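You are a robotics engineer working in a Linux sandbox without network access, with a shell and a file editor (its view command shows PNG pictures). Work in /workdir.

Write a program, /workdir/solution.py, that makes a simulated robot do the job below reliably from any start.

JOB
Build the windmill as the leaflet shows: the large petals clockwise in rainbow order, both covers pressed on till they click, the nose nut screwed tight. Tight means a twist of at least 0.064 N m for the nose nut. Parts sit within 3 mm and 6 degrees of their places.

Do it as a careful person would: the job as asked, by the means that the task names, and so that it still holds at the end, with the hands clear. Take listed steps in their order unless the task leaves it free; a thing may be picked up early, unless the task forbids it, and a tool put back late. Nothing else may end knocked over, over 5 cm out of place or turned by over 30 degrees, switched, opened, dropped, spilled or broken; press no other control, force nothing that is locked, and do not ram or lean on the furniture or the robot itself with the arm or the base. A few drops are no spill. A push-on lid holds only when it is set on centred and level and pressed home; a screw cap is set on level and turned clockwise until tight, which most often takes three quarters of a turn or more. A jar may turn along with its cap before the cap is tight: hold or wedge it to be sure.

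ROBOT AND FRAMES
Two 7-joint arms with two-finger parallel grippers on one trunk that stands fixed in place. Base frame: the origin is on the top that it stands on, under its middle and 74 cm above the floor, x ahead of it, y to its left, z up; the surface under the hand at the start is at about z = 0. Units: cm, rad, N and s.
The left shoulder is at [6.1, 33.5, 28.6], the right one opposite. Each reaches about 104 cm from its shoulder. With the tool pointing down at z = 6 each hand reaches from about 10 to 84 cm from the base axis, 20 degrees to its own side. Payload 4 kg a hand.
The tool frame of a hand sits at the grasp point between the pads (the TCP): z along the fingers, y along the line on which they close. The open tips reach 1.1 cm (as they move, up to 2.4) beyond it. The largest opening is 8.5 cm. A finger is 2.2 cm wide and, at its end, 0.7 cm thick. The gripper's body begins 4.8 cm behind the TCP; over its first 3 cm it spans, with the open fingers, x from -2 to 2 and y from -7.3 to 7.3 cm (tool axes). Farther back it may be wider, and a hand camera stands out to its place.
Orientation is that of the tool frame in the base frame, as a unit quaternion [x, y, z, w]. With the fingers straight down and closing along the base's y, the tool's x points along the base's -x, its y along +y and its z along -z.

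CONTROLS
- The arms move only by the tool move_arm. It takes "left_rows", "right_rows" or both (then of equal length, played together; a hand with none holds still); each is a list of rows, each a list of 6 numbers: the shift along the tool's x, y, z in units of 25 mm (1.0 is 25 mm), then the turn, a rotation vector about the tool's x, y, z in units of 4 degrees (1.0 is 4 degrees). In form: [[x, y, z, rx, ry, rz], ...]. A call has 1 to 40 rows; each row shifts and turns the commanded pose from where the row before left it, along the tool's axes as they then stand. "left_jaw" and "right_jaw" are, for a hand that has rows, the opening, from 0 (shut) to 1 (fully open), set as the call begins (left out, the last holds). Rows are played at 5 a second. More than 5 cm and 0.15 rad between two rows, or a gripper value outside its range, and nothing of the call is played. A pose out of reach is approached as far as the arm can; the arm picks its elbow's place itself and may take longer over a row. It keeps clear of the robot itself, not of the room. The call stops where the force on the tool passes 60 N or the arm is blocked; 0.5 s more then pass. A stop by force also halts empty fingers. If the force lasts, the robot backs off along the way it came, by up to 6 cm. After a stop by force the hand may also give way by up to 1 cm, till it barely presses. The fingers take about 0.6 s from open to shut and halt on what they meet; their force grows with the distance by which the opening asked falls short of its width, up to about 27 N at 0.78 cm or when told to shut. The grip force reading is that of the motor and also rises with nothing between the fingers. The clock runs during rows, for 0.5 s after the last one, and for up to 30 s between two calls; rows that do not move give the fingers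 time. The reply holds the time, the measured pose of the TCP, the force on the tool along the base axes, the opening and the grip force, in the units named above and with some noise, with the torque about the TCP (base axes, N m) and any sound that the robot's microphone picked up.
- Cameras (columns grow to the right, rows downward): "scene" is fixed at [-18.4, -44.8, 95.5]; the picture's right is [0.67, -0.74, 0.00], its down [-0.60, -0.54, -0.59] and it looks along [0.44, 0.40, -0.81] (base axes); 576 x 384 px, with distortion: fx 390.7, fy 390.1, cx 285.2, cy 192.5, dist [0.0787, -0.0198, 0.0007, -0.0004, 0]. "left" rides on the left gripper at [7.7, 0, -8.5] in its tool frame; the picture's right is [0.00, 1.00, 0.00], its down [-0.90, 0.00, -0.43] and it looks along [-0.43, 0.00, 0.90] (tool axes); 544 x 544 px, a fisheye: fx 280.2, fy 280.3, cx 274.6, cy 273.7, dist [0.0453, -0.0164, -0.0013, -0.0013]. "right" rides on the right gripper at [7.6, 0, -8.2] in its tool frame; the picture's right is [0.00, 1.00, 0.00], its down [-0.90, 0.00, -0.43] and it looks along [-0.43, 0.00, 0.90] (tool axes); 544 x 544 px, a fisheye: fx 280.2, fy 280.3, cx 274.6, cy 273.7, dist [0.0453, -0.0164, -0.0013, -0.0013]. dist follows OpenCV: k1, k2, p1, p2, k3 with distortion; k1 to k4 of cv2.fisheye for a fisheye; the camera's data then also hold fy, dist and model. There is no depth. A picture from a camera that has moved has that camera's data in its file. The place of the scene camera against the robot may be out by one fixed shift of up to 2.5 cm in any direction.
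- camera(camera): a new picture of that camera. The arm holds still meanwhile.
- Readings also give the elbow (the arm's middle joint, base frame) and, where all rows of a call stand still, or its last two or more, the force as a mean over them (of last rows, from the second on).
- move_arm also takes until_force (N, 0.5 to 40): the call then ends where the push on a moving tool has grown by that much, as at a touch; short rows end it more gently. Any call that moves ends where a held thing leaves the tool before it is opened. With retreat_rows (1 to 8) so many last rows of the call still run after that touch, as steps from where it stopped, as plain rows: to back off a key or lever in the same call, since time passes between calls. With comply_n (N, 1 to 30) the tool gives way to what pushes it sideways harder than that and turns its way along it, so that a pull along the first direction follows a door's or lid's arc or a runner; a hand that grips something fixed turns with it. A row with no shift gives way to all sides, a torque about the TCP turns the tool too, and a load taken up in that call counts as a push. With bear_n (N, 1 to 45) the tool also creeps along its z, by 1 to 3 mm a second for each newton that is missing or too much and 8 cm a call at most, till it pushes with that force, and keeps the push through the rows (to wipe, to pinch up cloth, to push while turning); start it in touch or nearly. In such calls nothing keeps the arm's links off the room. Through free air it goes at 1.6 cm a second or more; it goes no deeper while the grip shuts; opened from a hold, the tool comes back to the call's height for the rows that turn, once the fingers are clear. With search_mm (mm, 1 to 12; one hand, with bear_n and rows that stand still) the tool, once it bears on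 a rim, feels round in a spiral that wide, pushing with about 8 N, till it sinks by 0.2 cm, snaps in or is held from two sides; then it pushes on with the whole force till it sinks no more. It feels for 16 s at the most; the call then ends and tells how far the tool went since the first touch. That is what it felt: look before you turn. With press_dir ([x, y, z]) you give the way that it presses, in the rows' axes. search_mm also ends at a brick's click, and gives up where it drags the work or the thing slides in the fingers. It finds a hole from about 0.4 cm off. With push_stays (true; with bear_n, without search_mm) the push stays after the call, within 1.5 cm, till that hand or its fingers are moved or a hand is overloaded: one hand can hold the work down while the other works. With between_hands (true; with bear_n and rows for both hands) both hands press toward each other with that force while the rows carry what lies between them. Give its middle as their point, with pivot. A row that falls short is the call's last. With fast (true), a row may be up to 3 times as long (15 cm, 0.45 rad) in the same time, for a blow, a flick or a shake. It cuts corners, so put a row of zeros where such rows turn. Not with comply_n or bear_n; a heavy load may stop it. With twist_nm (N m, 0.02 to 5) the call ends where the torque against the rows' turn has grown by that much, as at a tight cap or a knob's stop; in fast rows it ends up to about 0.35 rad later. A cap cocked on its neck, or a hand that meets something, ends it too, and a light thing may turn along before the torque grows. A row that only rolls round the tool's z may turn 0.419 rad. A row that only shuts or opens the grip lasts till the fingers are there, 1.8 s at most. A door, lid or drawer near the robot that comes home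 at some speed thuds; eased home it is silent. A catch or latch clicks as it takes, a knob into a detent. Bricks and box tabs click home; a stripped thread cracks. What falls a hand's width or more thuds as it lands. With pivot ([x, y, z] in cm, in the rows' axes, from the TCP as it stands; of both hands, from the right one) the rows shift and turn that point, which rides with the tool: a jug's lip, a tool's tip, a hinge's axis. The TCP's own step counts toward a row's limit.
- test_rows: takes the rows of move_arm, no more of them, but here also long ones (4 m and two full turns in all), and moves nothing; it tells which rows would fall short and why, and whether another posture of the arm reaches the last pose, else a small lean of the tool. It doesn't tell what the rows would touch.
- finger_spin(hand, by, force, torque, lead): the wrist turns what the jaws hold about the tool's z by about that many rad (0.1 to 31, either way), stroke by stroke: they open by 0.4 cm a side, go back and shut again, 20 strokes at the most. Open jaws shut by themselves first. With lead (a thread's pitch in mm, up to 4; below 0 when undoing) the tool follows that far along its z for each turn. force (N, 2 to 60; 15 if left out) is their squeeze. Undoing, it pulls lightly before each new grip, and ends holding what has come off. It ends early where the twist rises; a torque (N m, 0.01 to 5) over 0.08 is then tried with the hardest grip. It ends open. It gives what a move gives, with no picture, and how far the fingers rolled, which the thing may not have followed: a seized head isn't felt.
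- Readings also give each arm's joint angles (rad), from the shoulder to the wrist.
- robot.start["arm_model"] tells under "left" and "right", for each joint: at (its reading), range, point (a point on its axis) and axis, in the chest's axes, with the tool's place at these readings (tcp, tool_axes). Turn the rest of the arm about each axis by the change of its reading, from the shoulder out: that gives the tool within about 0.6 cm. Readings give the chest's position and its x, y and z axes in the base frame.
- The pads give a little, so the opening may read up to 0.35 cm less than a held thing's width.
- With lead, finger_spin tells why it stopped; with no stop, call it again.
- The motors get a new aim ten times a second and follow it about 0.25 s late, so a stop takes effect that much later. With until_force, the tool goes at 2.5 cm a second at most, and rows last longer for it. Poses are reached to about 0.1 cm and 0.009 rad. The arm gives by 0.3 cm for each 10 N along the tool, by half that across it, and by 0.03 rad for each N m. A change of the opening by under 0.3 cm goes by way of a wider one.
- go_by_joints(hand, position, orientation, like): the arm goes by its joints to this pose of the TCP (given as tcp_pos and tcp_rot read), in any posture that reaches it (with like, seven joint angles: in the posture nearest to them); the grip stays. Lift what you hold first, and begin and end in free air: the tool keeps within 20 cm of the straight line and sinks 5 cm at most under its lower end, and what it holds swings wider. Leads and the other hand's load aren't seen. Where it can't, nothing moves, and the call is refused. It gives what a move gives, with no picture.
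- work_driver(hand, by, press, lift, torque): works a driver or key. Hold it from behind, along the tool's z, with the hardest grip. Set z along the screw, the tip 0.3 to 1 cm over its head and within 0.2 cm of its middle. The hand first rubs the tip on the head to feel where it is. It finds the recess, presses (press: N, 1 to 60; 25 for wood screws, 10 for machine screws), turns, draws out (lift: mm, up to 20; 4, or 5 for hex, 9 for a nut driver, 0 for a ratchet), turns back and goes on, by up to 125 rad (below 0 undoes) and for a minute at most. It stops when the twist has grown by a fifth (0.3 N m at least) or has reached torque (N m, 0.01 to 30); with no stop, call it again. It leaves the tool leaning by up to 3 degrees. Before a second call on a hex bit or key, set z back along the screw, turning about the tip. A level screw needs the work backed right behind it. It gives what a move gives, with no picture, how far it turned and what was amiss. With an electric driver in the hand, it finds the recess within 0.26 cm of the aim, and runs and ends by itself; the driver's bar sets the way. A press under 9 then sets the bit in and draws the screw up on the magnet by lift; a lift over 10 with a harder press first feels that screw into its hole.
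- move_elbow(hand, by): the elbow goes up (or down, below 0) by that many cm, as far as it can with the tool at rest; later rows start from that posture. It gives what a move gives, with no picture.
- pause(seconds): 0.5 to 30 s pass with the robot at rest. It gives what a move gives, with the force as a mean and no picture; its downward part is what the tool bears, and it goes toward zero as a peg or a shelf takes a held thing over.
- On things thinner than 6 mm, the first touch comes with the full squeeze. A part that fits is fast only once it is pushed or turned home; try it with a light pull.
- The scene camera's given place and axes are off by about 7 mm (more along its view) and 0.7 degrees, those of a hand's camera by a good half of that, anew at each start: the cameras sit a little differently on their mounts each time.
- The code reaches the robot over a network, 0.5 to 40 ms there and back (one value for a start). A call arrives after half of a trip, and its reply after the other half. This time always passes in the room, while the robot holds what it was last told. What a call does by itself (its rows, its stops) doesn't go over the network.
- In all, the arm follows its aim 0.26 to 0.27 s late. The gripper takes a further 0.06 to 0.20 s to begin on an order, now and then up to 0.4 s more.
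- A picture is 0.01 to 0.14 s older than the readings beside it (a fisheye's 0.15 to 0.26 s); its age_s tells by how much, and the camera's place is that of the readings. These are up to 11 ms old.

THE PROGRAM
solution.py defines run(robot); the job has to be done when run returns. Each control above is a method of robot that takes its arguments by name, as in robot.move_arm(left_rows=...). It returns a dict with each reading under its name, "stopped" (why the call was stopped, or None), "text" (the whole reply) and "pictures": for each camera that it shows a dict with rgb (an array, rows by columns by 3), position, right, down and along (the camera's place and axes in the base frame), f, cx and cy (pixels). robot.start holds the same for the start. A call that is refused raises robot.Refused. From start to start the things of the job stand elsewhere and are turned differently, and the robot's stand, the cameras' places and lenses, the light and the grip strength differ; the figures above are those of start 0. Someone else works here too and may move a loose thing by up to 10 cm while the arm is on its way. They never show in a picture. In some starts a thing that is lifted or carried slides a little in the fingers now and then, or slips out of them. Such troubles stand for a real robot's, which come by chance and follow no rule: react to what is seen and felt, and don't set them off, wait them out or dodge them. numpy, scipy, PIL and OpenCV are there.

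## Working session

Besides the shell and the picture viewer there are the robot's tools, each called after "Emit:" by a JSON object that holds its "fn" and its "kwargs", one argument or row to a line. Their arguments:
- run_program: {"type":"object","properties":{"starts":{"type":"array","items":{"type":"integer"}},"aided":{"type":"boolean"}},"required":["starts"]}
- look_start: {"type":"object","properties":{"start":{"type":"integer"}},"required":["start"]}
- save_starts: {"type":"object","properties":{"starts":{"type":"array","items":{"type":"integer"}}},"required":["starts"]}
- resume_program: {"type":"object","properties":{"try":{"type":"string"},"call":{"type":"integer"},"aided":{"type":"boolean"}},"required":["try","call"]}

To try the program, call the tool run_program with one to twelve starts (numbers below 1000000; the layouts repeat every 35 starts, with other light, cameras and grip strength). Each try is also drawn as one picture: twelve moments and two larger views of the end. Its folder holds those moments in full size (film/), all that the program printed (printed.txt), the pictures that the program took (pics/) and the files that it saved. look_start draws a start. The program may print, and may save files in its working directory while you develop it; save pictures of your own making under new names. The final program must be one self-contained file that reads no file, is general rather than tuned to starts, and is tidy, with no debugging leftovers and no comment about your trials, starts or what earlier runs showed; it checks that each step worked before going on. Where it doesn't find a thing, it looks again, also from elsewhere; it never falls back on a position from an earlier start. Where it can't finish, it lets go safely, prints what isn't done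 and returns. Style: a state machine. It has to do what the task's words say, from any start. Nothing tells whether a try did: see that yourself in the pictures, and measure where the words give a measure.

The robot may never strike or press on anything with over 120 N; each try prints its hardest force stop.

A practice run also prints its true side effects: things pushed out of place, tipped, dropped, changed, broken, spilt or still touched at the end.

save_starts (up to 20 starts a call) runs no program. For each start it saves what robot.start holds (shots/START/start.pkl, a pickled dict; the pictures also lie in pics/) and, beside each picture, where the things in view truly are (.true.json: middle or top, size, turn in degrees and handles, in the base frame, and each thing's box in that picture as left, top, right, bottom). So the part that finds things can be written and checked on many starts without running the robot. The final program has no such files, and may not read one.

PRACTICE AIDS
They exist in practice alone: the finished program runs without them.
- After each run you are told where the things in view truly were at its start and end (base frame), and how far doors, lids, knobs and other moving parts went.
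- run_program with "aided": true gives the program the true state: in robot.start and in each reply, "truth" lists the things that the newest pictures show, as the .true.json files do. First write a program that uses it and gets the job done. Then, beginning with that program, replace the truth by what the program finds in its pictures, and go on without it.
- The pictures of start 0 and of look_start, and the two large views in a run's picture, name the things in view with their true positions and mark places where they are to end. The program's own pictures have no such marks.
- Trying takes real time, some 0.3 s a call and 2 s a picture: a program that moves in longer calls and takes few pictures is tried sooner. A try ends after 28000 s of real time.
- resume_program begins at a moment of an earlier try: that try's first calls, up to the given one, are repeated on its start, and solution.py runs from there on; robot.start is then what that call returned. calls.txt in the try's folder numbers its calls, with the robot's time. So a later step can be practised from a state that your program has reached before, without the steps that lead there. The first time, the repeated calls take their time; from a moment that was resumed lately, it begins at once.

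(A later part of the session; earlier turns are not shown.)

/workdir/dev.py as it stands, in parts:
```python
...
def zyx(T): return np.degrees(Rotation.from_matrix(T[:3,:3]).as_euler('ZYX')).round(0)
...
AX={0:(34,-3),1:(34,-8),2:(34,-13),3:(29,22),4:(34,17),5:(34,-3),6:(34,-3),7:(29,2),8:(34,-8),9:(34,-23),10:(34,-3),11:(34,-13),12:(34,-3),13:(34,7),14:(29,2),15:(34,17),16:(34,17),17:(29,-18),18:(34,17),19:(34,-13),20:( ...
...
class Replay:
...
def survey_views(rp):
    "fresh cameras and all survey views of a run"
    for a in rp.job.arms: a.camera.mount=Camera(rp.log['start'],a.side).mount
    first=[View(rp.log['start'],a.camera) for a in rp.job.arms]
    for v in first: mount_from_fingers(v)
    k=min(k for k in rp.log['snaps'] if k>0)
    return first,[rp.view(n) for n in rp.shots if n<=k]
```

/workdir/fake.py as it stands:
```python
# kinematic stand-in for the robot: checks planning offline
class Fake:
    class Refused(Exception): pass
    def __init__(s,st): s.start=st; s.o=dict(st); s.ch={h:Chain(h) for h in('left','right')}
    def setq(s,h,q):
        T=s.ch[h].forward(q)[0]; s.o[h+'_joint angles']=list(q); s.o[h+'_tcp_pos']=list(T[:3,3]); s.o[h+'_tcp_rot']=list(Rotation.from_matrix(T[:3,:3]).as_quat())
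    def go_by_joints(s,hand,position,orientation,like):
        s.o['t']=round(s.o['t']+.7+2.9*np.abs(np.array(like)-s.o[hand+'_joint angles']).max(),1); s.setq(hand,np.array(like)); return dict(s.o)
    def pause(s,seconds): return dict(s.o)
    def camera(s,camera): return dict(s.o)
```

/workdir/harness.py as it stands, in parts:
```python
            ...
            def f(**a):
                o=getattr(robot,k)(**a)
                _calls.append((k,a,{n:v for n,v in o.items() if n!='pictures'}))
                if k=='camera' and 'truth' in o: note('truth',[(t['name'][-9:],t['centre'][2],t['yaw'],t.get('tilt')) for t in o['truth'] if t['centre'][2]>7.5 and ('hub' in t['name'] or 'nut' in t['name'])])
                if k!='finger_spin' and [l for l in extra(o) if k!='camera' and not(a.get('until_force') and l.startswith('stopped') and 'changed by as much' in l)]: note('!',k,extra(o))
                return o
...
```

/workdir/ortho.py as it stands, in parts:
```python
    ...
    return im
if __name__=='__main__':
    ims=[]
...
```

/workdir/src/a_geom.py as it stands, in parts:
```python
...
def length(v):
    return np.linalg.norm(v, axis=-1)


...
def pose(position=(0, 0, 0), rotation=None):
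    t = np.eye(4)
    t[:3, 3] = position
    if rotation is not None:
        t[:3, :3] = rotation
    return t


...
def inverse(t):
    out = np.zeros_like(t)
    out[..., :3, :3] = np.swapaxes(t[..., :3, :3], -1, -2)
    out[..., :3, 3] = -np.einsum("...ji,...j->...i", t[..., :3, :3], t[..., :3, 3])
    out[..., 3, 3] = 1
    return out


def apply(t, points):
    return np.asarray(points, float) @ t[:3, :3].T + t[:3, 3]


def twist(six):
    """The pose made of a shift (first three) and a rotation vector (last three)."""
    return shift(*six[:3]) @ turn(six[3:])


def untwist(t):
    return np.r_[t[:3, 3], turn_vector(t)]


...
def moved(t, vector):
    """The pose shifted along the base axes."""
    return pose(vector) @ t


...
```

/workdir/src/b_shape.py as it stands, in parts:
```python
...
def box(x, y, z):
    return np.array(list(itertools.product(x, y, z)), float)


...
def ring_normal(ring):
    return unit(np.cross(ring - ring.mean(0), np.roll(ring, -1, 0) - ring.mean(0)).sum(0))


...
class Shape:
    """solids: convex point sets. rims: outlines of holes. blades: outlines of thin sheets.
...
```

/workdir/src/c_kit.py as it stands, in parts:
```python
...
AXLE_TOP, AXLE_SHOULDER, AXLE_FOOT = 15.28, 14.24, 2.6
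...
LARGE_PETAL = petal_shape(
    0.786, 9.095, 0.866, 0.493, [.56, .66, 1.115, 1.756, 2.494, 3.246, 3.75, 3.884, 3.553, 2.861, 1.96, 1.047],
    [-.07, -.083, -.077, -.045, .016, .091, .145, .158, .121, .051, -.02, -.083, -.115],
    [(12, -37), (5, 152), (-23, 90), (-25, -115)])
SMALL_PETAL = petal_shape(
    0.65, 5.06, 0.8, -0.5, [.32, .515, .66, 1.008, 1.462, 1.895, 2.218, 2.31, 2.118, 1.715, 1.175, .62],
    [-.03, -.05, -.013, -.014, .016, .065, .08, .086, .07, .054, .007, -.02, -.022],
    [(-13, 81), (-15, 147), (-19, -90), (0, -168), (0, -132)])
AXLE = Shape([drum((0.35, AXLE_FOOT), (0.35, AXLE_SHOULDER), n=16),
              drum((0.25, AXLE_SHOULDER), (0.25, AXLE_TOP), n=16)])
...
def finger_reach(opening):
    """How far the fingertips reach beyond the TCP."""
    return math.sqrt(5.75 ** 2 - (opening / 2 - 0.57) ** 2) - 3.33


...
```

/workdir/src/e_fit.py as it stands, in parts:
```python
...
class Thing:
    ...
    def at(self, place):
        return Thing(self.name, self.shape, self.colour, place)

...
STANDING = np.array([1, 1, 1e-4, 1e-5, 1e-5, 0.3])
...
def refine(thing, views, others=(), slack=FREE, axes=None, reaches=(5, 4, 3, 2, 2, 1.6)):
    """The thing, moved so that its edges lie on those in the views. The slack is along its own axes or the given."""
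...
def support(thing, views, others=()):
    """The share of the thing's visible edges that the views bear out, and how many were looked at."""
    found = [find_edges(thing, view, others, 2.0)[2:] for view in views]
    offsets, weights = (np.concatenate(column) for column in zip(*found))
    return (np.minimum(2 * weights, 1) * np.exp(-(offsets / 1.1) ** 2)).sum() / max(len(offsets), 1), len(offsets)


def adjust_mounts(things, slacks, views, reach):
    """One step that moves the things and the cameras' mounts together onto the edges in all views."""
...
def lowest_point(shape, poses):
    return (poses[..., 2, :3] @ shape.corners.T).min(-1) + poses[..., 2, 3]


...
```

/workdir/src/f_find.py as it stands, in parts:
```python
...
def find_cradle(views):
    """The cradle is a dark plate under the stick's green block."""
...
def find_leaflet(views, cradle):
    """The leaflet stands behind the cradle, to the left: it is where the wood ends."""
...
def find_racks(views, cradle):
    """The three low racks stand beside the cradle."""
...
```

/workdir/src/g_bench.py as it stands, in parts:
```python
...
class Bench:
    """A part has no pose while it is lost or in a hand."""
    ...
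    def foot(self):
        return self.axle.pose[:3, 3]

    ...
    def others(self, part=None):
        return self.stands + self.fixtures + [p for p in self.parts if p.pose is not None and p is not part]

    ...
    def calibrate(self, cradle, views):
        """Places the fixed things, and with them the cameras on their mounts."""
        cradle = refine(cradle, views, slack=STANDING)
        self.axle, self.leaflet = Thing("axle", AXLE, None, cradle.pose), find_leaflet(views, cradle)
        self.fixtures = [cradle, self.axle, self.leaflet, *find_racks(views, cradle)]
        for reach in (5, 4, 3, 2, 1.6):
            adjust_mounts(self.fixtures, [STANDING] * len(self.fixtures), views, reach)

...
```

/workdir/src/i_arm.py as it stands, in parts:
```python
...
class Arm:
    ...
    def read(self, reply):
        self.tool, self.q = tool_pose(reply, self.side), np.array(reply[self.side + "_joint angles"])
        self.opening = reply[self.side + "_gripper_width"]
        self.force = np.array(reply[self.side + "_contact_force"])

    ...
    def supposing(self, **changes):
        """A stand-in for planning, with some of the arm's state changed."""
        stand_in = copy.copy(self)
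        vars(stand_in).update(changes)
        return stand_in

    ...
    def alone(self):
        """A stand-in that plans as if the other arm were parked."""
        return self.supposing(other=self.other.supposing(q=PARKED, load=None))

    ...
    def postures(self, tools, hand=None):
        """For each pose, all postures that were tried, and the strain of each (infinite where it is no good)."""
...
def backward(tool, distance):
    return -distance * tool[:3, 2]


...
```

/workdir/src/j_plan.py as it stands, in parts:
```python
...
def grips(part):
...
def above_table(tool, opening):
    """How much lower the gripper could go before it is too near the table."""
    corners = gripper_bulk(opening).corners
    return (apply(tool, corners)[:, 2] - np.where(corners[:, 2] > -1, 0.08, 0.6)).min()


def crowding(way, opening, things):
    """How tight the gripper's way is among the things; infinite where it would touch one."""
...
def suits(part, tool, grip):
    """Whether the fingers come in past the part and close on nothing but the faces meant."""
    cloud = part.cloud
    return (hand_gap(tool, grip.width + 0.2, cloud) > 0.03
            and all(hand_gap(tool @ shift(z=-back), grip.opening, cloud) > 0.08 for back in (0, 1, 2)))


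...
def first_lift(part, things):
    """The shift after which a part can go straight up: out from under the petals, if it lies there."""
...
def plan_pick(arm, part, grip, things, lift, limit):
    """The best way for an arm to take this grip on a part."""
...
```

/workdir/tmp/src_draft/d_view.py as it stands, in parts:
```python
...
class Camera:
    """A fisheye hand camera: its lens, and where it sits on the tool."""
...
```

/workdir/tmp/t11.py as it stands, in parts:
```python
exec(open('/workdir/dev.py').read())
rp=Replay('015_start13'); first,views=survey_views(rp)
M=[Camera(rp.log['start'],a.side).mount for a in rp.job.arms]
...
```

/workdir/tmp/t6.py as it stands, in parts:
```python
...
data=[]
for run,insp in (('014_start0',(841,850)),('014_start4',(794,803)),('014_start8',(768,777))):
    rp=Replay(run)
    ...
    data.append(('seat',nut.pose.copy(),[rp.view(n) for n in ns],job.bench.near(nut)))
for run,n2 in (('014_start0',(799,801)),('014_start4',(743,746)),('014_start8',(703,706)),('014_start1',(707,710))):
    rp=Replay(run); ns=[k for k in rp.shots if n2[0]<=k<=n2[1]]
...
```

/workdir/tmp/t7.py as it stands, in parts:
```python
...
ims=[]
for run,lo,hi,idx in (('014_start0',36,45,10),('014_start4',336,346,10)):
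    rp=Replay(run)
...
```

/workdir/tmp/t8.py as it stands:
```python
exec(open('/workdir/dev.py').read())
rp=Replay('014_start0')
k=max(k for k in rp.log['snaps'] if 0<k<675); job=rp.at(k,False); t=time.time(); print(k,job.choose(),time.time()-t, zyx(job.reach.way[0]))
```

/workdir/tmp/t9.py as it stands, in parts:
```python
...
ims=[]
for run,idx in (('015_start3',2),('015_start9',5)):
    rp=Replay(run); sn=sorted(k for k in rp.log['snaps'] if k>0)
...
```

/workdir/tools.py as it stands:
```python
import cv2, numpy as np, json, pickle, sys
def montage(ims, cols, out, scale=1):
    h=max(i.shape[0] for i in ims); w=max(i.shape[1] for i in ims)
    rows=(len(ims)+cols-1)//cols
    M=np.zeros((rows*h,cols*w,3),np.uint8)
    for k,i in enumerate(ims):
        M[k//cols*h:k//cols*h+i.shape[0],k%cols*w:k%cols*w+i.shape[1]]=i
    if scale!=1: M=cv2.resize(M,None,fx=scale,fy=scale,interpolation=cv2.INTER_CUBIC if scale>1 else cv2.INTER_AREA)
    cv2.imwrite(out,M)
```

View /workdir/tmp/v.png

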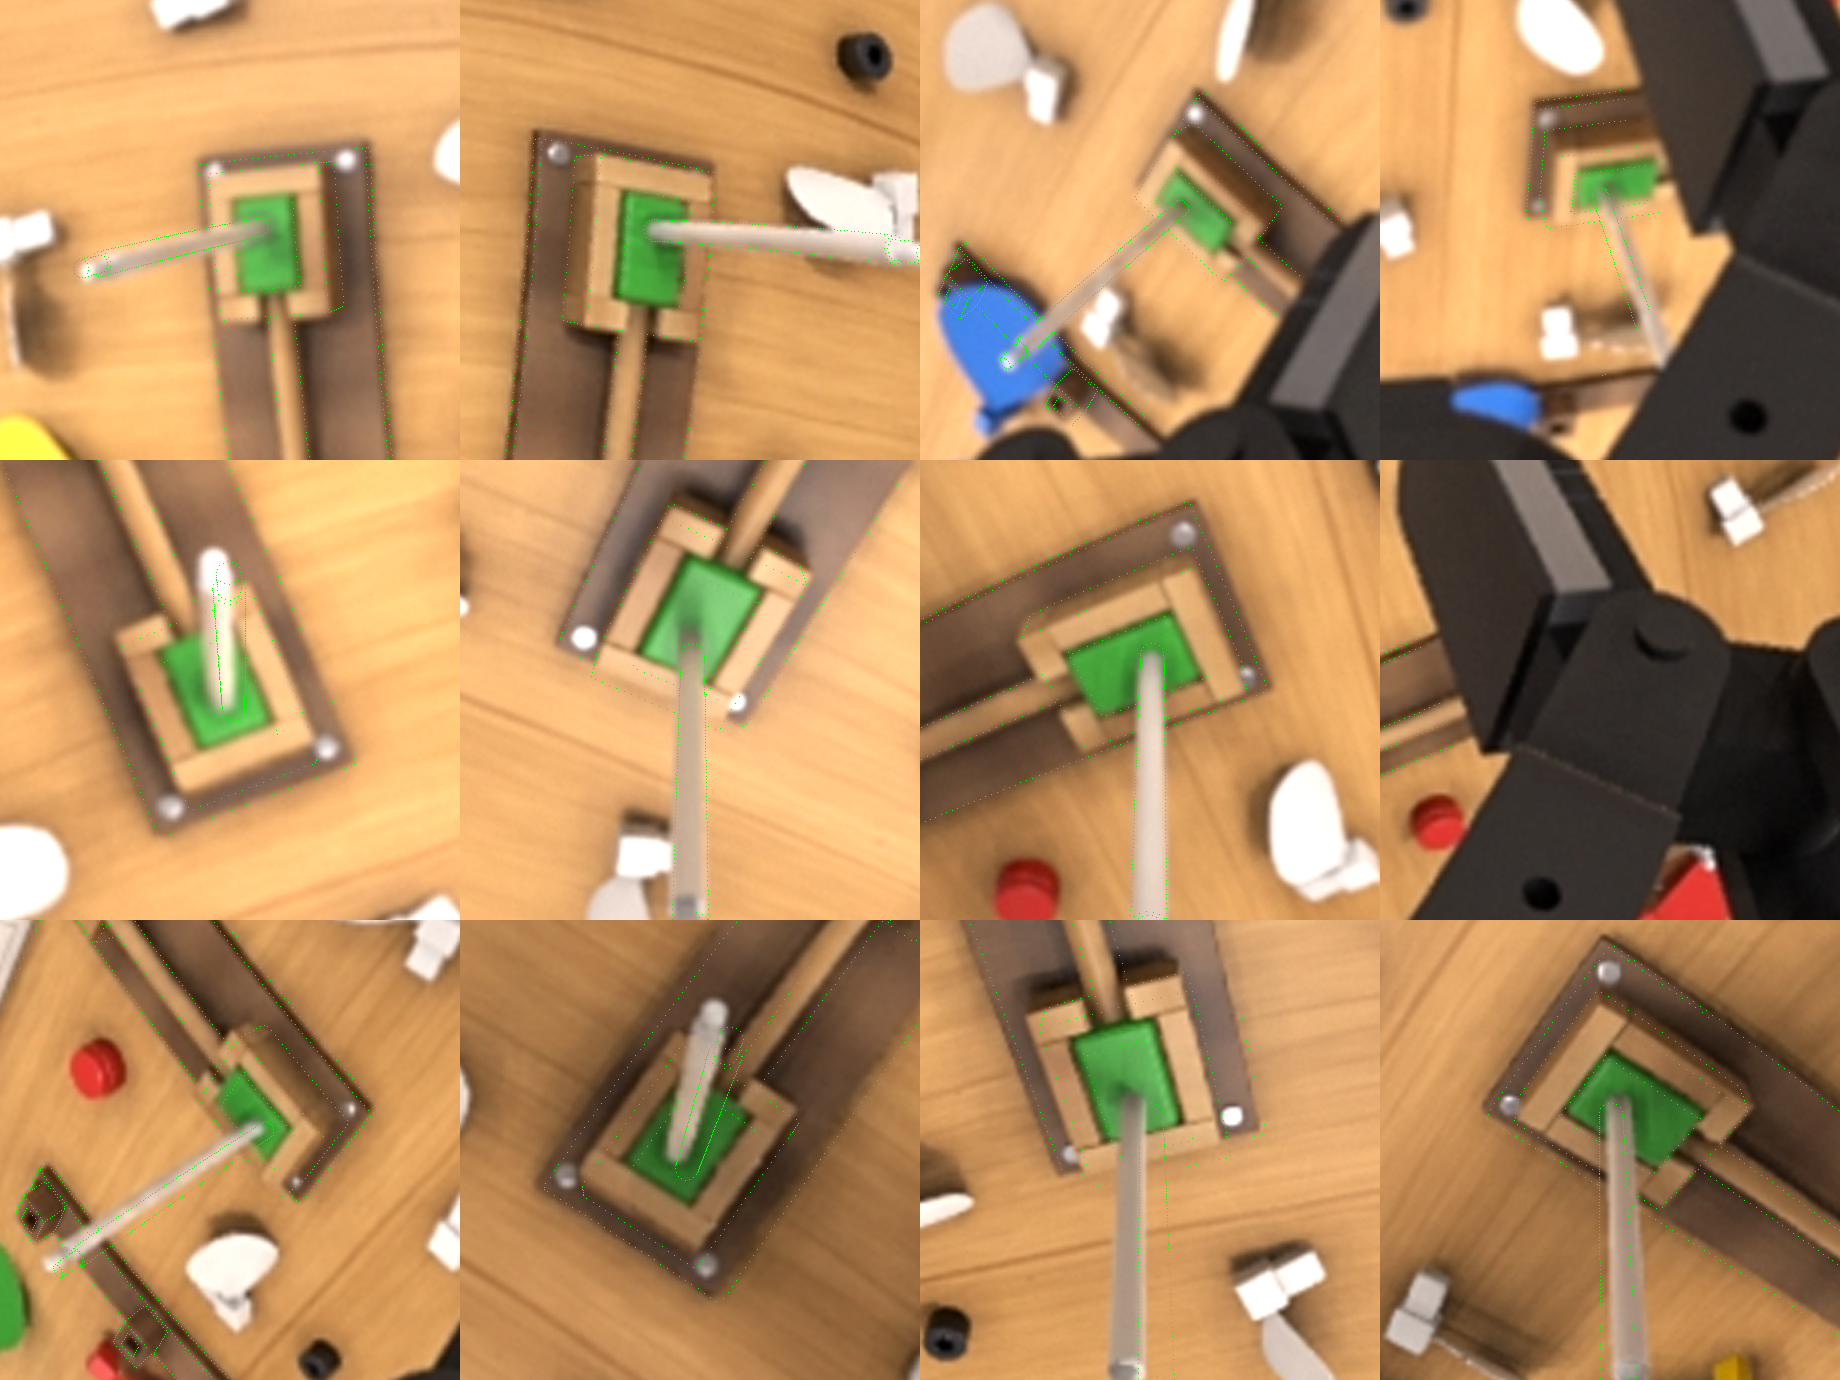

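```bash
cd /workdir && ls runs/*/log.pkl | tr '\n' ' '; cat > tmp/cal.py <<'E'
exec(open('/workdir/dev.py').read())
RUNS=['014_start0','014_start1','014_start4','014_start8','015_start3','015_start5','015_start7','015_start9','015_start13','015_start15','010_start16','008_start12']
def load(run):
    rp=Replay(run); first,views=survey_views(rp); return rp,first,views
def report(tag,run,b,rp,vs,t):
    s=int(run.split('start')[1]); M=[Camera(rp.log['start'],a.side).mount for a in rp.job.arms]
    sup=[support(f,vs,[o for o in b.fixtures if o is not f])[0] for f in b.fixtures]
    print(tag,run,(b.foot[:2]-AX[s]).round(2),(b.fixtures[0].pose[:2,3]-AX[s]).round(2),np.round(sup,2),*[(untwist(inverse(m)@a.camera.mount)*[1,1,1,57,57,57]).round(2) for m,a in zip(M,rp.job.arms)],'%.0fs'%(time.time()-t),flush=True)
if __name__=='__main__' and len(sys.argv)==1:
  for run in RUNS:
    try: rp,first,views=load(run)
    except Exception as e: print(run,repr(e)); continue
    t=time.time(); b=Bench(); b.calibrate(find_cradle(first),first+views); report('old',run,b,rp,first+views,t)
    for reach in (5,5,4,4,4,3,3,3,2,2,1.6,1.6): adjust_mounts(b.fixtures,[STANDING]*6,first+views,reach)
    report('   ',run,b,rp,first+views,t)
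E
OMP_NUM_THREADS=1 python3 tmp/cal.py
```

```text
runs/005_start0/log.pkl runs/006_start0/log.pkl runs/007_start0/log.pkl runs/007_start17/log.pkl runs/007_start3/log.pkl runs/007_start9/log.pkl runs/008_start0/log.pkl runs/008_start1/log.pkl runs/008_start12/log.pkl runs/008_start16/log.pkl runs/008_start3/log.pkl runs/008_start9/log.pkl runs/009_start1/log.pkl runs/009_start16/log.pkl runs/009_start4/log.pkl runs/010_start1/log.pkl runs/010_start16/log.pkl runs/010_start4/log.pkl runs/010_start8/log.pkl runs/011_start16/log.pkl runs/012_start1/log.pkl runs/012_start4/log.pkl runs/012_start8/log.pkl runs/013_start16/log.pkl runs/014_start0/log.pkl runs/014_start1/log.pkl runs/014_start4/log.pkl runs/014_start8/log.pkl runs/015_start13/log.pkl runs/015_start15/log.pkl runs/015_start3/log.pkl runs/015_start5/log.pkl runs/015_start7/log.pkl runs/015_start9/log.pkl old 014_start0 [ 0.01 -0.01] [ 0.02 -0.01] [0.71 0.82 0.57 0.59 0.37 0.51] [ 0.13 -0.44 -0.61 -0.22  0.13  0.1 ] [-0.6   0.26 -1.19 -0.07  0.34 -0.26] 6s
    014_start0 [ 0.01 -0.01] [ 0.02 -0.02] [0.71 0.82 0.57 0.59 0.38 0.52] [ 0.13 -0.44 -0.61 -0.24  0.13  0.11] [-0.6   0.26 -1.18 -0.06  0.35 -0.27] 12s
old 014_start1 [-0.01 -0.03] [ 0.02 -0.03] [0.75 0.84 0.56 0.66 0.68 0.52] [ 0.    0.31  0.06  0.12 -0.15 -0.37] [ 0.18 -0.44  0.46 -0.23  0.06 -0.1 ] 6s
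    014_start1 [-0.01 -0.03] [ 0.02 -0.03] [0.75 0.84 0.55 0.66 0.68 0.53] [ 0.01  0.32  0.06  0.13 -0.16 -0.38] [ 0.18 -0.43  0.46 -0.22  0.06 -0.11] 11s
old 014_start4 [-0.03  0.01] [0.   0.01] [0.74 0.75 0.53 0.58 0.47 0.57] [ 0.08  0.03 -0.5  -0.22 -0.47 -0.31] [-0.4   0.13 -0.2   0.33  0.29  0.15] 7s
    014_start4 [ 0.02 -0.03] [ 0.03 -0.02] [0.75 0.82 0.54 0.61 0.48 0.59] [ 0.01  0.09 -0.47 -0.17 -0.44 -0.3 ] [-0.38  0.14 -0.19  0.35  0.27  0.17] 12s
old 014_start8 [-0.02 -0.01] [-0.02  0.01] [0.73 0.79 0.53 0.61 0.47 0.61] [ 0.11 -0.13  0.04  0.27  0.25 -0.02] [-0.19 -0.28 -0.52 -0.29  0.09  0.24] 6s
    014_start8 [-0.02 -0.01] [-0.    0.01] [0.73 0.8  0.52 0.61 0.51 0.61] [ 0.1  -0.12  0.03  0.3   0.26 -0.01] [-0.19 -0.26 -0.5  -0.27  0.09  0.26] 11s
old 015_start3 [ 0.   -0.02] [ 0.01 -0.03] [0.77 0.85 0.52 0.67 0.58 0.64] [-0.19 -0.19  0.18  0.1  -0.    0.2 ] [ 0.39  0.01 -0.58 -0.2   0.39  0.26] 5s
    015_start3 [ 0.   -0.02] [ 0.01 -0.02] [0.77 0.85 0.52 0.66 0.58 0.64] [-0.2  -0.19  0.18  0.1  -0.    0.2 ] [ 0.38  0.01 -0.57 -0.21  0.42  0.26] 10s
old 015_start5 [-0.02  0.  ] [-0.07  0.03] [0.68 0.77 0.48 0.54 0.59 0.53] [-0.03 -0.02 -0.16 -0.41  0.24 -0.02] [-0.5  -0.37 -0.07 -0.3   0.08  0.22] 5s
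    015_start5 [-0. -0.] [0.02 0.02] [0.71 0.78 0.51 0.54 0.59 0.55] [-0.05 -0.01 -0.16 -0.45  0.27 -0.  ] [-0.5  -0.36 -0.07 -0.3   0.07  0.23] 10s
old 015_start7 [-0.03 -0.03] [-0.01 -0.04] [0.69 0.83 0.58 0.49 0.45 0.58] [-0.18  0.38 -0.03  0.39 -0.    0.05] [ 0.04 -0.05  0.34 -0.19 -0.08  0.32] 5s
    015_start7 [-0.03 -0.04] [-0.02 -0.04] [0.69 0.83 0.58 0.49 0.48 0.58] [-0.18  0.39 -0.02  0.43 -0.01  0.05] [ 0.04 -0.05  0.35 -0.18 -0.08  0.32] 9s
old 015_start9 [-0.02 -0.02] [-0.01 -0.02] [0.7  0.85 0.56 0.53 0.52 0.55] [-0.15  0.27  0.68 -0.   -0.21 -0.04] [-0.21  0.49  0.18  0.34  0.04  0.32] 5s
    015_start9 [-0.02 -0.02] [-0.02 -0.02] [0.7  0.85 0.55 0.53 0.53 0.55] [-0.14  0.27  0.67 -0.   -0.22 -0.04] [-0.21  0.5   0.18  0.37  0.04  0.32] 10s
old 015_start13 [-0.26 -0.33] [-0.25 -0.13] [0.53 0.44 0.39 0.46 0.33 0.27] [ 0.55 -0.09  0.02  0.01 -0.01  0.06] [ 0.11  0.05 -0.29 -0.55  0.58  0.23] 5s
    015_start13 [-0.   -0.01] [ 0.03 -0.03] [0.7  0.79 0.47 0.58 0.47 0.39] [ 0.33 -0.13  0.16 -0.18  0.33 -0.  ] [ 0.33  0.24 -0.16 -0.5   0.44  0.31] 10s
old 015_start15 [ 0.02 -0.03] [ 0.02 -0.04] [0.71 0.84 0.51 0.52 0.65 0.61] [-0.36  0.25  0.14 -0.12  0.08 -0.06] [-0.03 -0.07  0.76 -0.22 -0.21  0.56] 5s
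    015_start15 [ 0.02 -0.03] [ 0.03 -0.04] [0.72 0.84 0.54 0.52 0.65 0.61] [-0.37  0.26  0.15 -0.11  0.09 -0.07] [-0.02 -0.06  0.76 -0.22 -0.23  0.57] 10s
old 010_start16 [-0.01 -0.02] [ 0.01 -0.02] [0.74 0.78 0.5  0.52 0.49 0.61] [ 0.22 -0.21  0.77  0.16  0.4   0.37] [ 0.29  0.26 -0.16  0.   -0.02 -0.22] 5s
    010_start16 [-0.01 -0.02] [ 0.01 -0.01] [0.74 0.78 0.51 0.53 0.49 0.61] [ 0.21 -0.2   0.77  0.18  0.42  0.39] [ 0.29  0.26 -0.16  0.01 -0.02 -0.23] 10s
008_start12 TypeError('list indices must be integers or slices, not str')
```

```bash
cd /workdir && cat > tmp/cal2.py <<'E'
import sys; exec(open('/workdir/tmp/cal.py').read())
def A(b,cradle,views):
    cradle = refine(cradle, views, slack=STANDING)
    b.axle, b.leaflet = Thing("axle", AXLE, None, cradle.pose), find_leaflet(views, cradle)
    b.fixtures = [cradle, b.axle, b.leaflet, *find_racks(views, cradle)]
    for reach in np.geomspace(6,1.6,18): adjust_mounts(b.fixtures,[STANDING]*6,views,reach)
def B(b,cradle,views):
    for reach in np.geomspace(10,3,10): adjust_mounts([cradle],[STANDING],views,reach)
    b.axle, b.leaflet = Thing("axle", AXLE, None, cradle.pose), find_leaflet(views, cradle)
    b.fixtures = [cradle, b.axle, b.leaflet, *find_racks(views, cradle)]
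    for reach in np.geomspace(5,1.6,10): adjust_mounts(b.fixtures,[STANDING]*6,views,reach)
rng=np.random.default_rng(int(sys.argv[1]))
for run in RUNS[:-1][int(sys.argv[1])::2]:
    rp,first,views=load(run); M0=[a.camera.mount for a in rp.job.arms]; c0=find_cradle(first); s=int(run.split('start')[1]); out={'A':[],'B':[]}
    for k in range(5):
        d=[twist(rng.normal(size=6)*[.2,.2,.2,.007,.007,.007]*(k>0)) for _ in M0]; e=twist(rng.normal(size=6)*[.3,.3,0,0,0,.02]*(k>0))
        for nm,f in(('A',A),('B',B)):
            for a,m,x in zip(rp.job.arms,M0,d): a.camera.mount=m@x
            for v in first+views: v.masks={}; vars(v).pop('blind',None)
            b=Bench(); f(b,c0.at(c0.pose@e),first+views)
            out[nm].append('%.2f/%.2f'%(length(b.foot[:2]-AX[s]),support(b.axle,first+views,[b.fixtures[0]])[0]))
    print(run,out,flush=True)
E
(OMP_NUM_THREADS=1 python3 tmp/cal2.py 0 > tmp/c0.txt 2>&1 &) ; OMP_NUM_THREADS=1 python3 tmp/cal2.py 1; sleep 60; cat tmp/c0.txt
```

```text
014_start1 {'A': ['0.03/0.84', '0.77/0.35', '0.03/0.84', '0.03/0.84', '0.03/0.84'], 'B': ['0.03/0.84', '0.03/0.84', '0.03/0.84', '0.03/0.83', '0.03/0.84']}
014_start8 {'A': ['0.02/0.80', '0.14/0.56', '0.53/0.56', '0.74/0.45', '0.74/0.46'], 'B': ['0.02/0.80', '0.17/0.59', '0.40/0.46', '0.02/0.81', '0.02/0.80']}
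015_start5 {'A': ['0.01/0.78', '0.44/0.47', '0.68/0.39', '0.54/0.29', '0.67/0.47'], 'B': ['0.01/0.78', '0.31/0.49', '0.38/0.45', '0.01/0.78', '0.40/0.49']}
015_start9 {'A': ['0.03/0.85', '0.03/0.85', '0.06/0.79', '0.16/0.54', '0.03/0.85'], 'B': ['0.03/0.85', '0.03/0.85', '0.03/0.85', '0.03/0.85', '0.03/0.85']}
015_start15 {'A': ['0.04/0.83', '0.04/0.84', '0.55/0.49', '0.04/0.84', '0.04/0.84'], 'B': ['0.04/0.84', '0.04/0.84', '0.04/0.84', '0.04/0.83', '0.04/0.83']}
014_start0 {'A': ['0.02/0.82', '0.02/0.82', '0.35/0.48', '0.02/0.81', '0.02/0.83'], 'B': ['0.02/0.82', '0.02/0.83', '0.07/0.59', '0.02/0.81', '0.02/0.84']}
014_start4 {'A': ['0.03/0.81', '0.03/0.81', '0.88/0.47', '0.03/0.81', '0.03/0.82'], 'B': ['0.03/0.82', '0.03/0.81', '0.34/0.45', '0.03/0.82', '0.03/0.82']}
015_start3 {'A': ['0.02/0.85', '0.02/0.85', '0.86/0.40', '0.45/0.45', '0.04/0.83'], 'B': ['0.02/0.85', '0.02/0.85', '0.03/0.64', '0.46/0.52', '0.02/0.85']}
015_start7 {'A': ['0.05/0.83', '0.05/0.82', '0.05/0.82', '0.05/0.82', '0.05/0.82'], 'B': ['0.05/0.83', '0.05/0.82', '0.05/0.82', '0.05/0.82', '0.05/0.82']}
015_start13 {'A': ['0.02/0.80', '0.49/0.49', '0.32/0.57', '0.83/0.44', '0.01/0.80'], 'B': ['0.01/0.79', '0.09/0.58', '0.39/0.53', '0.45/0.46', '0.01/0.80']}
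```

```bash
cd /workdir && python3 - <<'E'
s=open('tmp/cal2.py').read()
s=s.replace("rng=np","""BLOCK=Shape([box((-1.2,2.3),(-1.2,1.2),(2.4,AXLE_FOOT))],spacing=.1)
PLATE=Shape([box((-2.6,17),(-3.47,3.47),(0,.58))],spacing=.25)
def rest(b,cradle,views):
    b.axle, b.leaflet = Thing("axle", AXLE, None, cradle.pose), find_leaflet(views, cradle)
    b.fixtures = [cradle, b.axle, b.leaflet, *find_racks(views, cradle)]
    for reach in np.geomspace(5,1.6,10): adjust_mounts(b.fixtures,[STANDING]*6,views,reach)
def A(b,cradle,views):
    th=[Thing('',BLOCK,GREEN,cradle.pose)]
    for reach in np.geomspace(20,4,10): adjust_mounts(th,[STANDING],views,reach)
    rest(b,refine(cradle.at(th[0].pose),views,slack=STANDING),views)
def B(b,cradle,views):
    th=[Thing('',BLOCK,GREEN,cradle.pose),Thing('',AXLE,WHITE,cradle.pose),Thing('',PLATE,BROWN,cradle.pose)]
    for reach in np.geomspace(20,4,10): adjust_mounts(th,[STANDING]*3,views,reach)
    rest(b,cradle.at(pose(th[0].pose[:3,3],th[2].pose[:3,:3])),views)
rng=np""")
open('tmp/cal3.py','w').write(s)
E
(OMP_NUM_THREADS=1 python3 tmp/cal3.py 0 > tmp/c0.txt 2>&1 &) ; OMP_NUM_THREADS=1 python3 tmp/cal3.py 1; sleep 30; cat tmp/c0.txt
```

```text
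014_start1 {'A': ['0.03/0.84', '0.03/0.84', '0.03/0.84', '0.03/0.84', '0.03/0.84'], 'B': ['0.03/0.84', '0.03/0.84', '0.03/0.84', '0.03/0.84', '0.03/0.84']}
014_start8 {'A': ['0.02/0.80', '0.02/0.80', '0.02/0.80', '0.02/0.80', '0.02/0.80'], 'B': ['0.02/0.80', '0.02/0.80', '0.02/0.80', '0.02/0.80', '0.02/0.81']}
015_start5 {'A': ['0.01/0.78', '0.01/0.78', '0.01/0.78', '0.01/0.78', '0.01/0.78'], 'B': ['0.01/0.78', '0.01/0.78', '0.01/0.78', '0.01/0.78', '0.01/0.78']}
015_start9 {'A': ['0.03/0.85', '0.03/0.85', '0.03/0.85', '0.03/0.85', '0.03/0.85'], 'B': ['0.03/0.85', '0.03/0.85', '0.03/0.85', '0.03/0.85', '0.03/0.85']}
015_start15 {'A': ['0.04/0.84', '0.04/0.83', '0.04/0.83', '0.04/0.84', '0.04/0.84'], 'B': ['0.04/0.84', '0.04/0.84', '0.04/0.83', '0.04/0.84', '0.04/0.84']}
014_start0 {'A': ['0.02/0.82', '0.02/0.82', '0.02/0.82', '0.02/0.81', '0.02/0.83'], 'B': ['0.02/0.82', '0.02/0.82', '0.02/0.82', '0.02/0.81', '0.02/0.84']}
014_start4 {'A': ['0.03/0.81', '0.03/0.82', '0.03/0.82', '0.03/0.82', '0.03/0.82'], 'B': ['0.03/0.82', '0.03/0.81', '0.03/0.82', '0.03/0.81', '0.03/0.82']}
015_start3 {'A': ['0.02/0.85', '0.02/0.85', '0.02/0.85', '0.02/0.85', '0.02/0.85'], 'B': ['0.02/0.85', '0.02/0.85', '0.02/0.85', '0.02/0.85', '0.02/0.85']}
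015_start7 {'A': ['0.05/0.83', '0.05/0.82', '0.05/0.82', '0.05/0.82', '0.05/0.82'], 'B': ['0.05/0.83', '0.05/0.81', '0.05/0.82', '0.05/0.82', '0.05/0.82']}
015_start13 {'A': ['0.01/0.79', '0.01/0.80', '0.01/0.80', '0.01/0.80', '0.02/0.80'], 'B': ['0.01/0.80', '0.01/0.80', '0.01/0.79', '0.01/0.80', '0.01/0.80']}
```

```bash
cd /workdir && sed -n '/PLAN yellow petal clearing/,/PLAN red petal/p' runs/015_start13/notes.txt | cut -c1-130 | sed 's/^\[\([0-9]*\) [0-9]*\]/\1/' | grep -v "RECOVER\|shut\|in seat"
```

```text
144 PLAN yellow petal clearing right cost 3.9 w 1.17 dir [-0. -0. 1.] [45. -6. 1.]
152 confirm 0.53 221 0.53 [-0.15 -0.35 0.87 -0.05 0.12 0.03]
152 TROUBLE something is no longer where it was
154 SEARCH
163 found yellow petal [44.788 -5.636 1.249] 0.23
163 PLAN yellow petal clearing left cost 3.4 w 1.17 dir [-0. -0. 1.] [45. -6. 1.]
173 confirm 0.85 428 0.86 [-0.15 -0.23 0.3 -0.01 0.01 -0. ]
183 hold [0.82 0.04 0.02] False 1.21
183 LAY_DOWN
188 rest True [-0.01 -0.05 0.16 -0. -0.01 -0. ]
193 PLAN small petal 1 clearing left cost 2.9 w 0.2 dir [ 0.09 0.87 -0.48] [22. 3. 1.]
201 confirm 0.60 234 0.63 [-0.11 0.23 -0.12 0. -0. 0.16]
211 hold [0.43 0.14 0.1 ] False 0.15
211 LAY_DOWN
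217 rest True [ 0.1 0.24 0.05 -0. -0. -0. ]
221 PLAN small petal 2 clearing left cost 3.8 w 0.2 dir [ 0.09 0.87 -0.48] [32. 17. 1.]
229 confirm 0.50 229 0.59 [ 0.29 -0.08 0.15 0.01 0.01 0.01]
239 hold [0.49 0.11 0.03] False 0.18
239 LAY_DOWN
244 rest True [ 0.01 -0.02 -0.13 0. -0. 0. ]
248 PLAN small petal 3 clearing left cost 5.6 w 1.2 dir [0. 0.99 0.1 ] [35. -5. 1.]
256 confirm 0.82 367 0.86 [ 0.15 0.31 -0.01 0.01 -0.02 0.09]
266 hold [0.72 0.1 0.01] False 1.18
266 LAY_DOWN
271 rest True [ 0.29 1.31 0.33 0. -0. -0. ]
275 SEARCH
288 found small petal 2 [59.209 -3.208 1.944] 1.39
288 found small petal 3 [35.485 4.783 7.004] 0.9
288 PLAN small petal 3 clearing right cost 9.4 w 1.56 dir [0. 0.41 0.91] [35. 5. 7.]
296 confirm 0.11 354 0.13 [ 0.1 -0.2 -0.38 -0.02 -0.2 0.11]
296 TROUBLE something is no longer where it was
298 SEARCH
312 found small petal 3 [31.898 -1.099 15.893] 1.65
312 PLAN small petal 3 clearing right cost 4.4 w 0.2 dir [-0.54 0.74 -0.41] [32. -1. 16.]
322 confirm 0.00 85 0.10 [ 0.05 0.02 0.03 -0.01 -0. -0.02]
322 TROUBLE something is no longer where it was
322 SEARCH
334 SEARCH
373 PLAN nose nut clearing left cost 3.3 w 2.6 dir [-0. -0. 1.] [43. 15. 1.]
384 confirm 0.57 295 0.55 [-0.26 -0.04 0. -0. 0. 0.05]
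393 hold [0.69 0.1 0. ] False 2.57
393 LAY_DOWN
397 rest True [ 0.12 -0.11 0.05 -0. 0. -0. ]
401 SEARCH
413 found small petal 1 [ 13.401 -17.29 1.142] 1.4
413 found small petal 3 [32.308 4.613 7.716] 2.53
413 PLAN small petal 3 clearing right cost 8.6 w 1.2 dir [ 0. 0.99 -0.1 ] [32. 5. 8.]
420 TROUBLE something is no longer where it was
423 SEARCH
436 SEARCH
473 PLAN red petal  right cost 5.9 w 1.56 dir [-0. -0.59 0.81] [30. 32. 1.]
```

```bash
cd /workdir && cat > tmp/t12.py <<'E'
exec(open('/workdir/dev.py').read())
def why(job,part,things=None):
    things=things or job.bench.others(part); lift=first_lift(part,things); print('lift',lift)
    for g in grips(part):
        t=part.pose@g.pose
        if min(above_table(t,g.opening),above_table(t,g.width))<=0 or not suits(part,t,g): continue
        way=[t,moved(t,backward(t,8))]; cr=crowding(way,g.opening,things)
        up=crowding([moved(t,o) for o in (0*Z,lift[2]*Z,lift,lift+6*Z)],g.width,things)
        who=[x.name for x in things if not np.isfinite(crowding(way,g.opening,[x]))]
        print(g.width,g.fitting,'%.1f'%g.cost,(-t[:3,2]).round(2),'cr %.1f up %.1f'%(cr,up),who,[(round(a.alone.supposing(opening=g.opening).postures([t])[1].min(),1),round(plan_pick(a.alone,part,g,things,lift,np.inf).cost,1)) for a in job.arms] if np.isfinite(cr) else '')
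if len(sys.argv)>1:
    rp=Replay(sys.argv[1]); job=rp.at(int(sys.argv[2]),False); why(job,job.bench.parts[int(sys.argv[3])])
E
python3 tmp/t12.py 015_start3 190 2 | sed 's/np.float64//g' | cut -c1-140
```

```text
lift [0.  0.  0.5]
1.17 False 1.0 [ 0.6  -0.67  0.44] cr inf up inf ['rack'] 
1.17 True 1.9 [ 0.44 -0.69  0.57] cr inf up inf ['rack'] 
1.17 True 1.9 [ 0.44 -0.69  0.57] cr inf up inf ['rack'] 
1.17 True 1.8 [ 0.26 -0.69  0.67] cr inf up inf ['rack'] 
1.17 True 1.8 [ 0.26 -0.69  0.67] cr inf up inf ['rack'] 
1.17 True 1.7 [ 0.07 -0.66  0.75] cr inf up inf ['rack'] 
1.17 True 1.7 [ 0.07 -0.66  0.75] cr inf up inf ['rack'] 
1.17 True 2.0 [-0.12 -0.6   0.79] cr inf up inf ['rack'] 
1.17 True 2.0 [-0.12 -0.6   0.79] cr inf up inf ['plinth', 'rack'] 
1.17 True 1.0 [-0.31 -0.51  0.8 ] cr inf up inf ['plinth', 'rack'] 
1.17 True 1.0 [-0.31 -0.51  0.8 ] cr inf up inf ['plinth', 'rack'] 
1.17 True 0.1 [-0.49 -0.4   0.78] cr inf up inf ['plinth', 'rack'] 
1.17 True 0.1 [-0.49 -0.4   0.78] cr inf up inf ['plinth', 'rack'] 
1.17 True 0.7 [-0.64 -0.27  0.72] cr inf up inf ['plinth', 'rack'] 
1.17 True 0.7 [-0.64 -0.27  0.72] cr inf up inf ['plinth', 'rack'] 
1.17 True 1.1 [-0.77 -0.13  0.63] cr inf up inf ['plinth', 'rack'] 
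1.17 True 1.1 [-0.77 -0.13  0.63] cr inf up inf ['plinth', 'rack'] 
1.17 True 1.6 [-0.86  0.01  0.51] cr inf up inf ['plinth', 'rack'] 
1.17 True 1.6 [-0.86  0.01  0.51] cr inf up inf ['rack'] 
1.17 True 2.0 [-0.92  0.16  0.37] cr inf up inf ['rack'] 
1.56 True 3.7 [-0.06  0.27  0.96] cr 0.0 up 0.0 [] [((inf), inf), ((inf), inf)]
1.56 True 3.7 [-0.06  0.27  0.96] cr 0.0 up 0.0 [] [((inf), inf), ((inf), inf)]
1.56 True 3.3 [-0.18  0.1   0.98] cr 1.3 up 1.3 [] [((inf), inf), ((inf), inf)]
1.56 True 3.3 [-0.18  0.1   0.98] cr 1.3 up 1.3 [] [((inf), inf), ((inf), inf)]
1.56 True 3.1 [-0.3  -0.07  0.95] cr 0.3 up 0.3 [] [((inf), inf), ((inf), inf)]
1.56 True 3.1 [-0.3  -0.07  0.95] cr inf up 0.8 ['plinth'] 
1.56 True 2.9 [-0.4  -0.24  0.88] cr inf up inf ['plinth'] 
1.56 True 2.9 [-0.4  -0.24  0.88] cr inf up inf ['plinth'] 
1.56 True 2.8 [-0.49 -0.4   0.78] cr inf up inf ['plinth'] 
1.56 True 2.8 [-0.49 -0.4   0.78] cr inf up inf ['plinth'] 
```

```bash
cd /workdir && cat > tmp/t13.py <<'E'
exec(open('/workdir/dev.py').read())
for S in (LARGE_PETAL,SMALL_PETAL):
  for rest in S.rests:
    T=moved(rest,-lowest_point(S,rest)*Z); b=apply(T,S.blades[0]); n=len(b)
    print(zyx(T),'n',ring_normal(b).round(2),'side1',b[:n//2+1:6,2].round(2),'side2',b[::-1][:n//2+1:6,2].round(2),'head',T[2,3].round(2))
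print(LARGE_PETAL.blades[0][::6,0])
for o in (0,.2,1.2,2.6,4.6,7.8,8.5): print(o,finger_reach(o))
E
python3 tmp/t13.py
```

```text
[  0.  12. -37.] n [-0.21 -0.15 -0.97] side1 [1.96 1.64 1.18 0.67 0.24 0.04 0.11] side2 [2.12 1.97 1.93 1.78 1.3  0.62 0.11] head 1.59
[  0.   5. 152.] n [ 0.09 -0.    1.  ] side1 [0.85 0.75 0.51 0.19 0.03 0.05 0.1 ] side2 [0.85 0.76 0.53 0.22 0.06 0.07 0.1 ] head 1.61
[  0. -23.  90.] n [-0.19  0.88  0.44] side1 [1.7  2.58 4.3  6.11 6.78 6.12 4.82] side2 [0.79 0.77 0.25 0.03 1.02 2.94 4.82] head 0.91
[   0.  -25. -115.] n [ 0.02 -1.   -0.05] side1 [0.85 0.81 0.26 0.05 1.11 3.16 5.2 ] side2 [1.87 2.83 4.77 6.84 7.54 6.71 5.2 ] head 1.36
[  0. -13.  81.] n [ 0.14  0.79 -0.59] side1 [1.28 1.69 2.53 3.42 3.6  3.02 2.17] side2 [0.78 0.67 0.27 0.   0.33 1.21 2.17] head 0.78
[  0. -15. 147.] n [-0.12  0.88  0.46] side1 [1.5  1.94 2.84 3.77 3.99 3.43 2.54] side2 [0.96 0.82 0.36 0.   0.39 1.43 2.54] head 1.7
[  0. -19. -90.] n [-0.15 -0.88  0.45] side1 [0.77 0.67 0.29 0.03 0.5  1.57 2.68] side2 [1.3  1.77 2.72 3.71 4.01 3.52 2.68] head 0.81
[   0.    0. -168.] n [0.   0.29 0.96] side1 [0.87 0.95 1.15 1.31 1.29 1.08 0.77] side2 [0.68 0.57 0.31 0.04 0.07 0.4  0.77] head 1.53
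[   0.    0. -132.] n [ 0.   -0.33  0.94] side1 [0.79 0.66 0.36 0.05 0.1  0.47 0.88] side2 [1.   1.09 1.33 1.52 1.5  1.25 0.88] head 1.4
[0.786 1.877 3.514 5.697 7.789 9.244 9.881 9.244 7.789 5.697 3.514 1.877 0.786]
0 2.3916780755299403
0.2 2.400759112019977
1.2 2.4199217385978393
2.6 2.3734726263917496
4.6 2.1535754759098555
7.8 1.3576006655857533
8.5 1.0881557238286659
```

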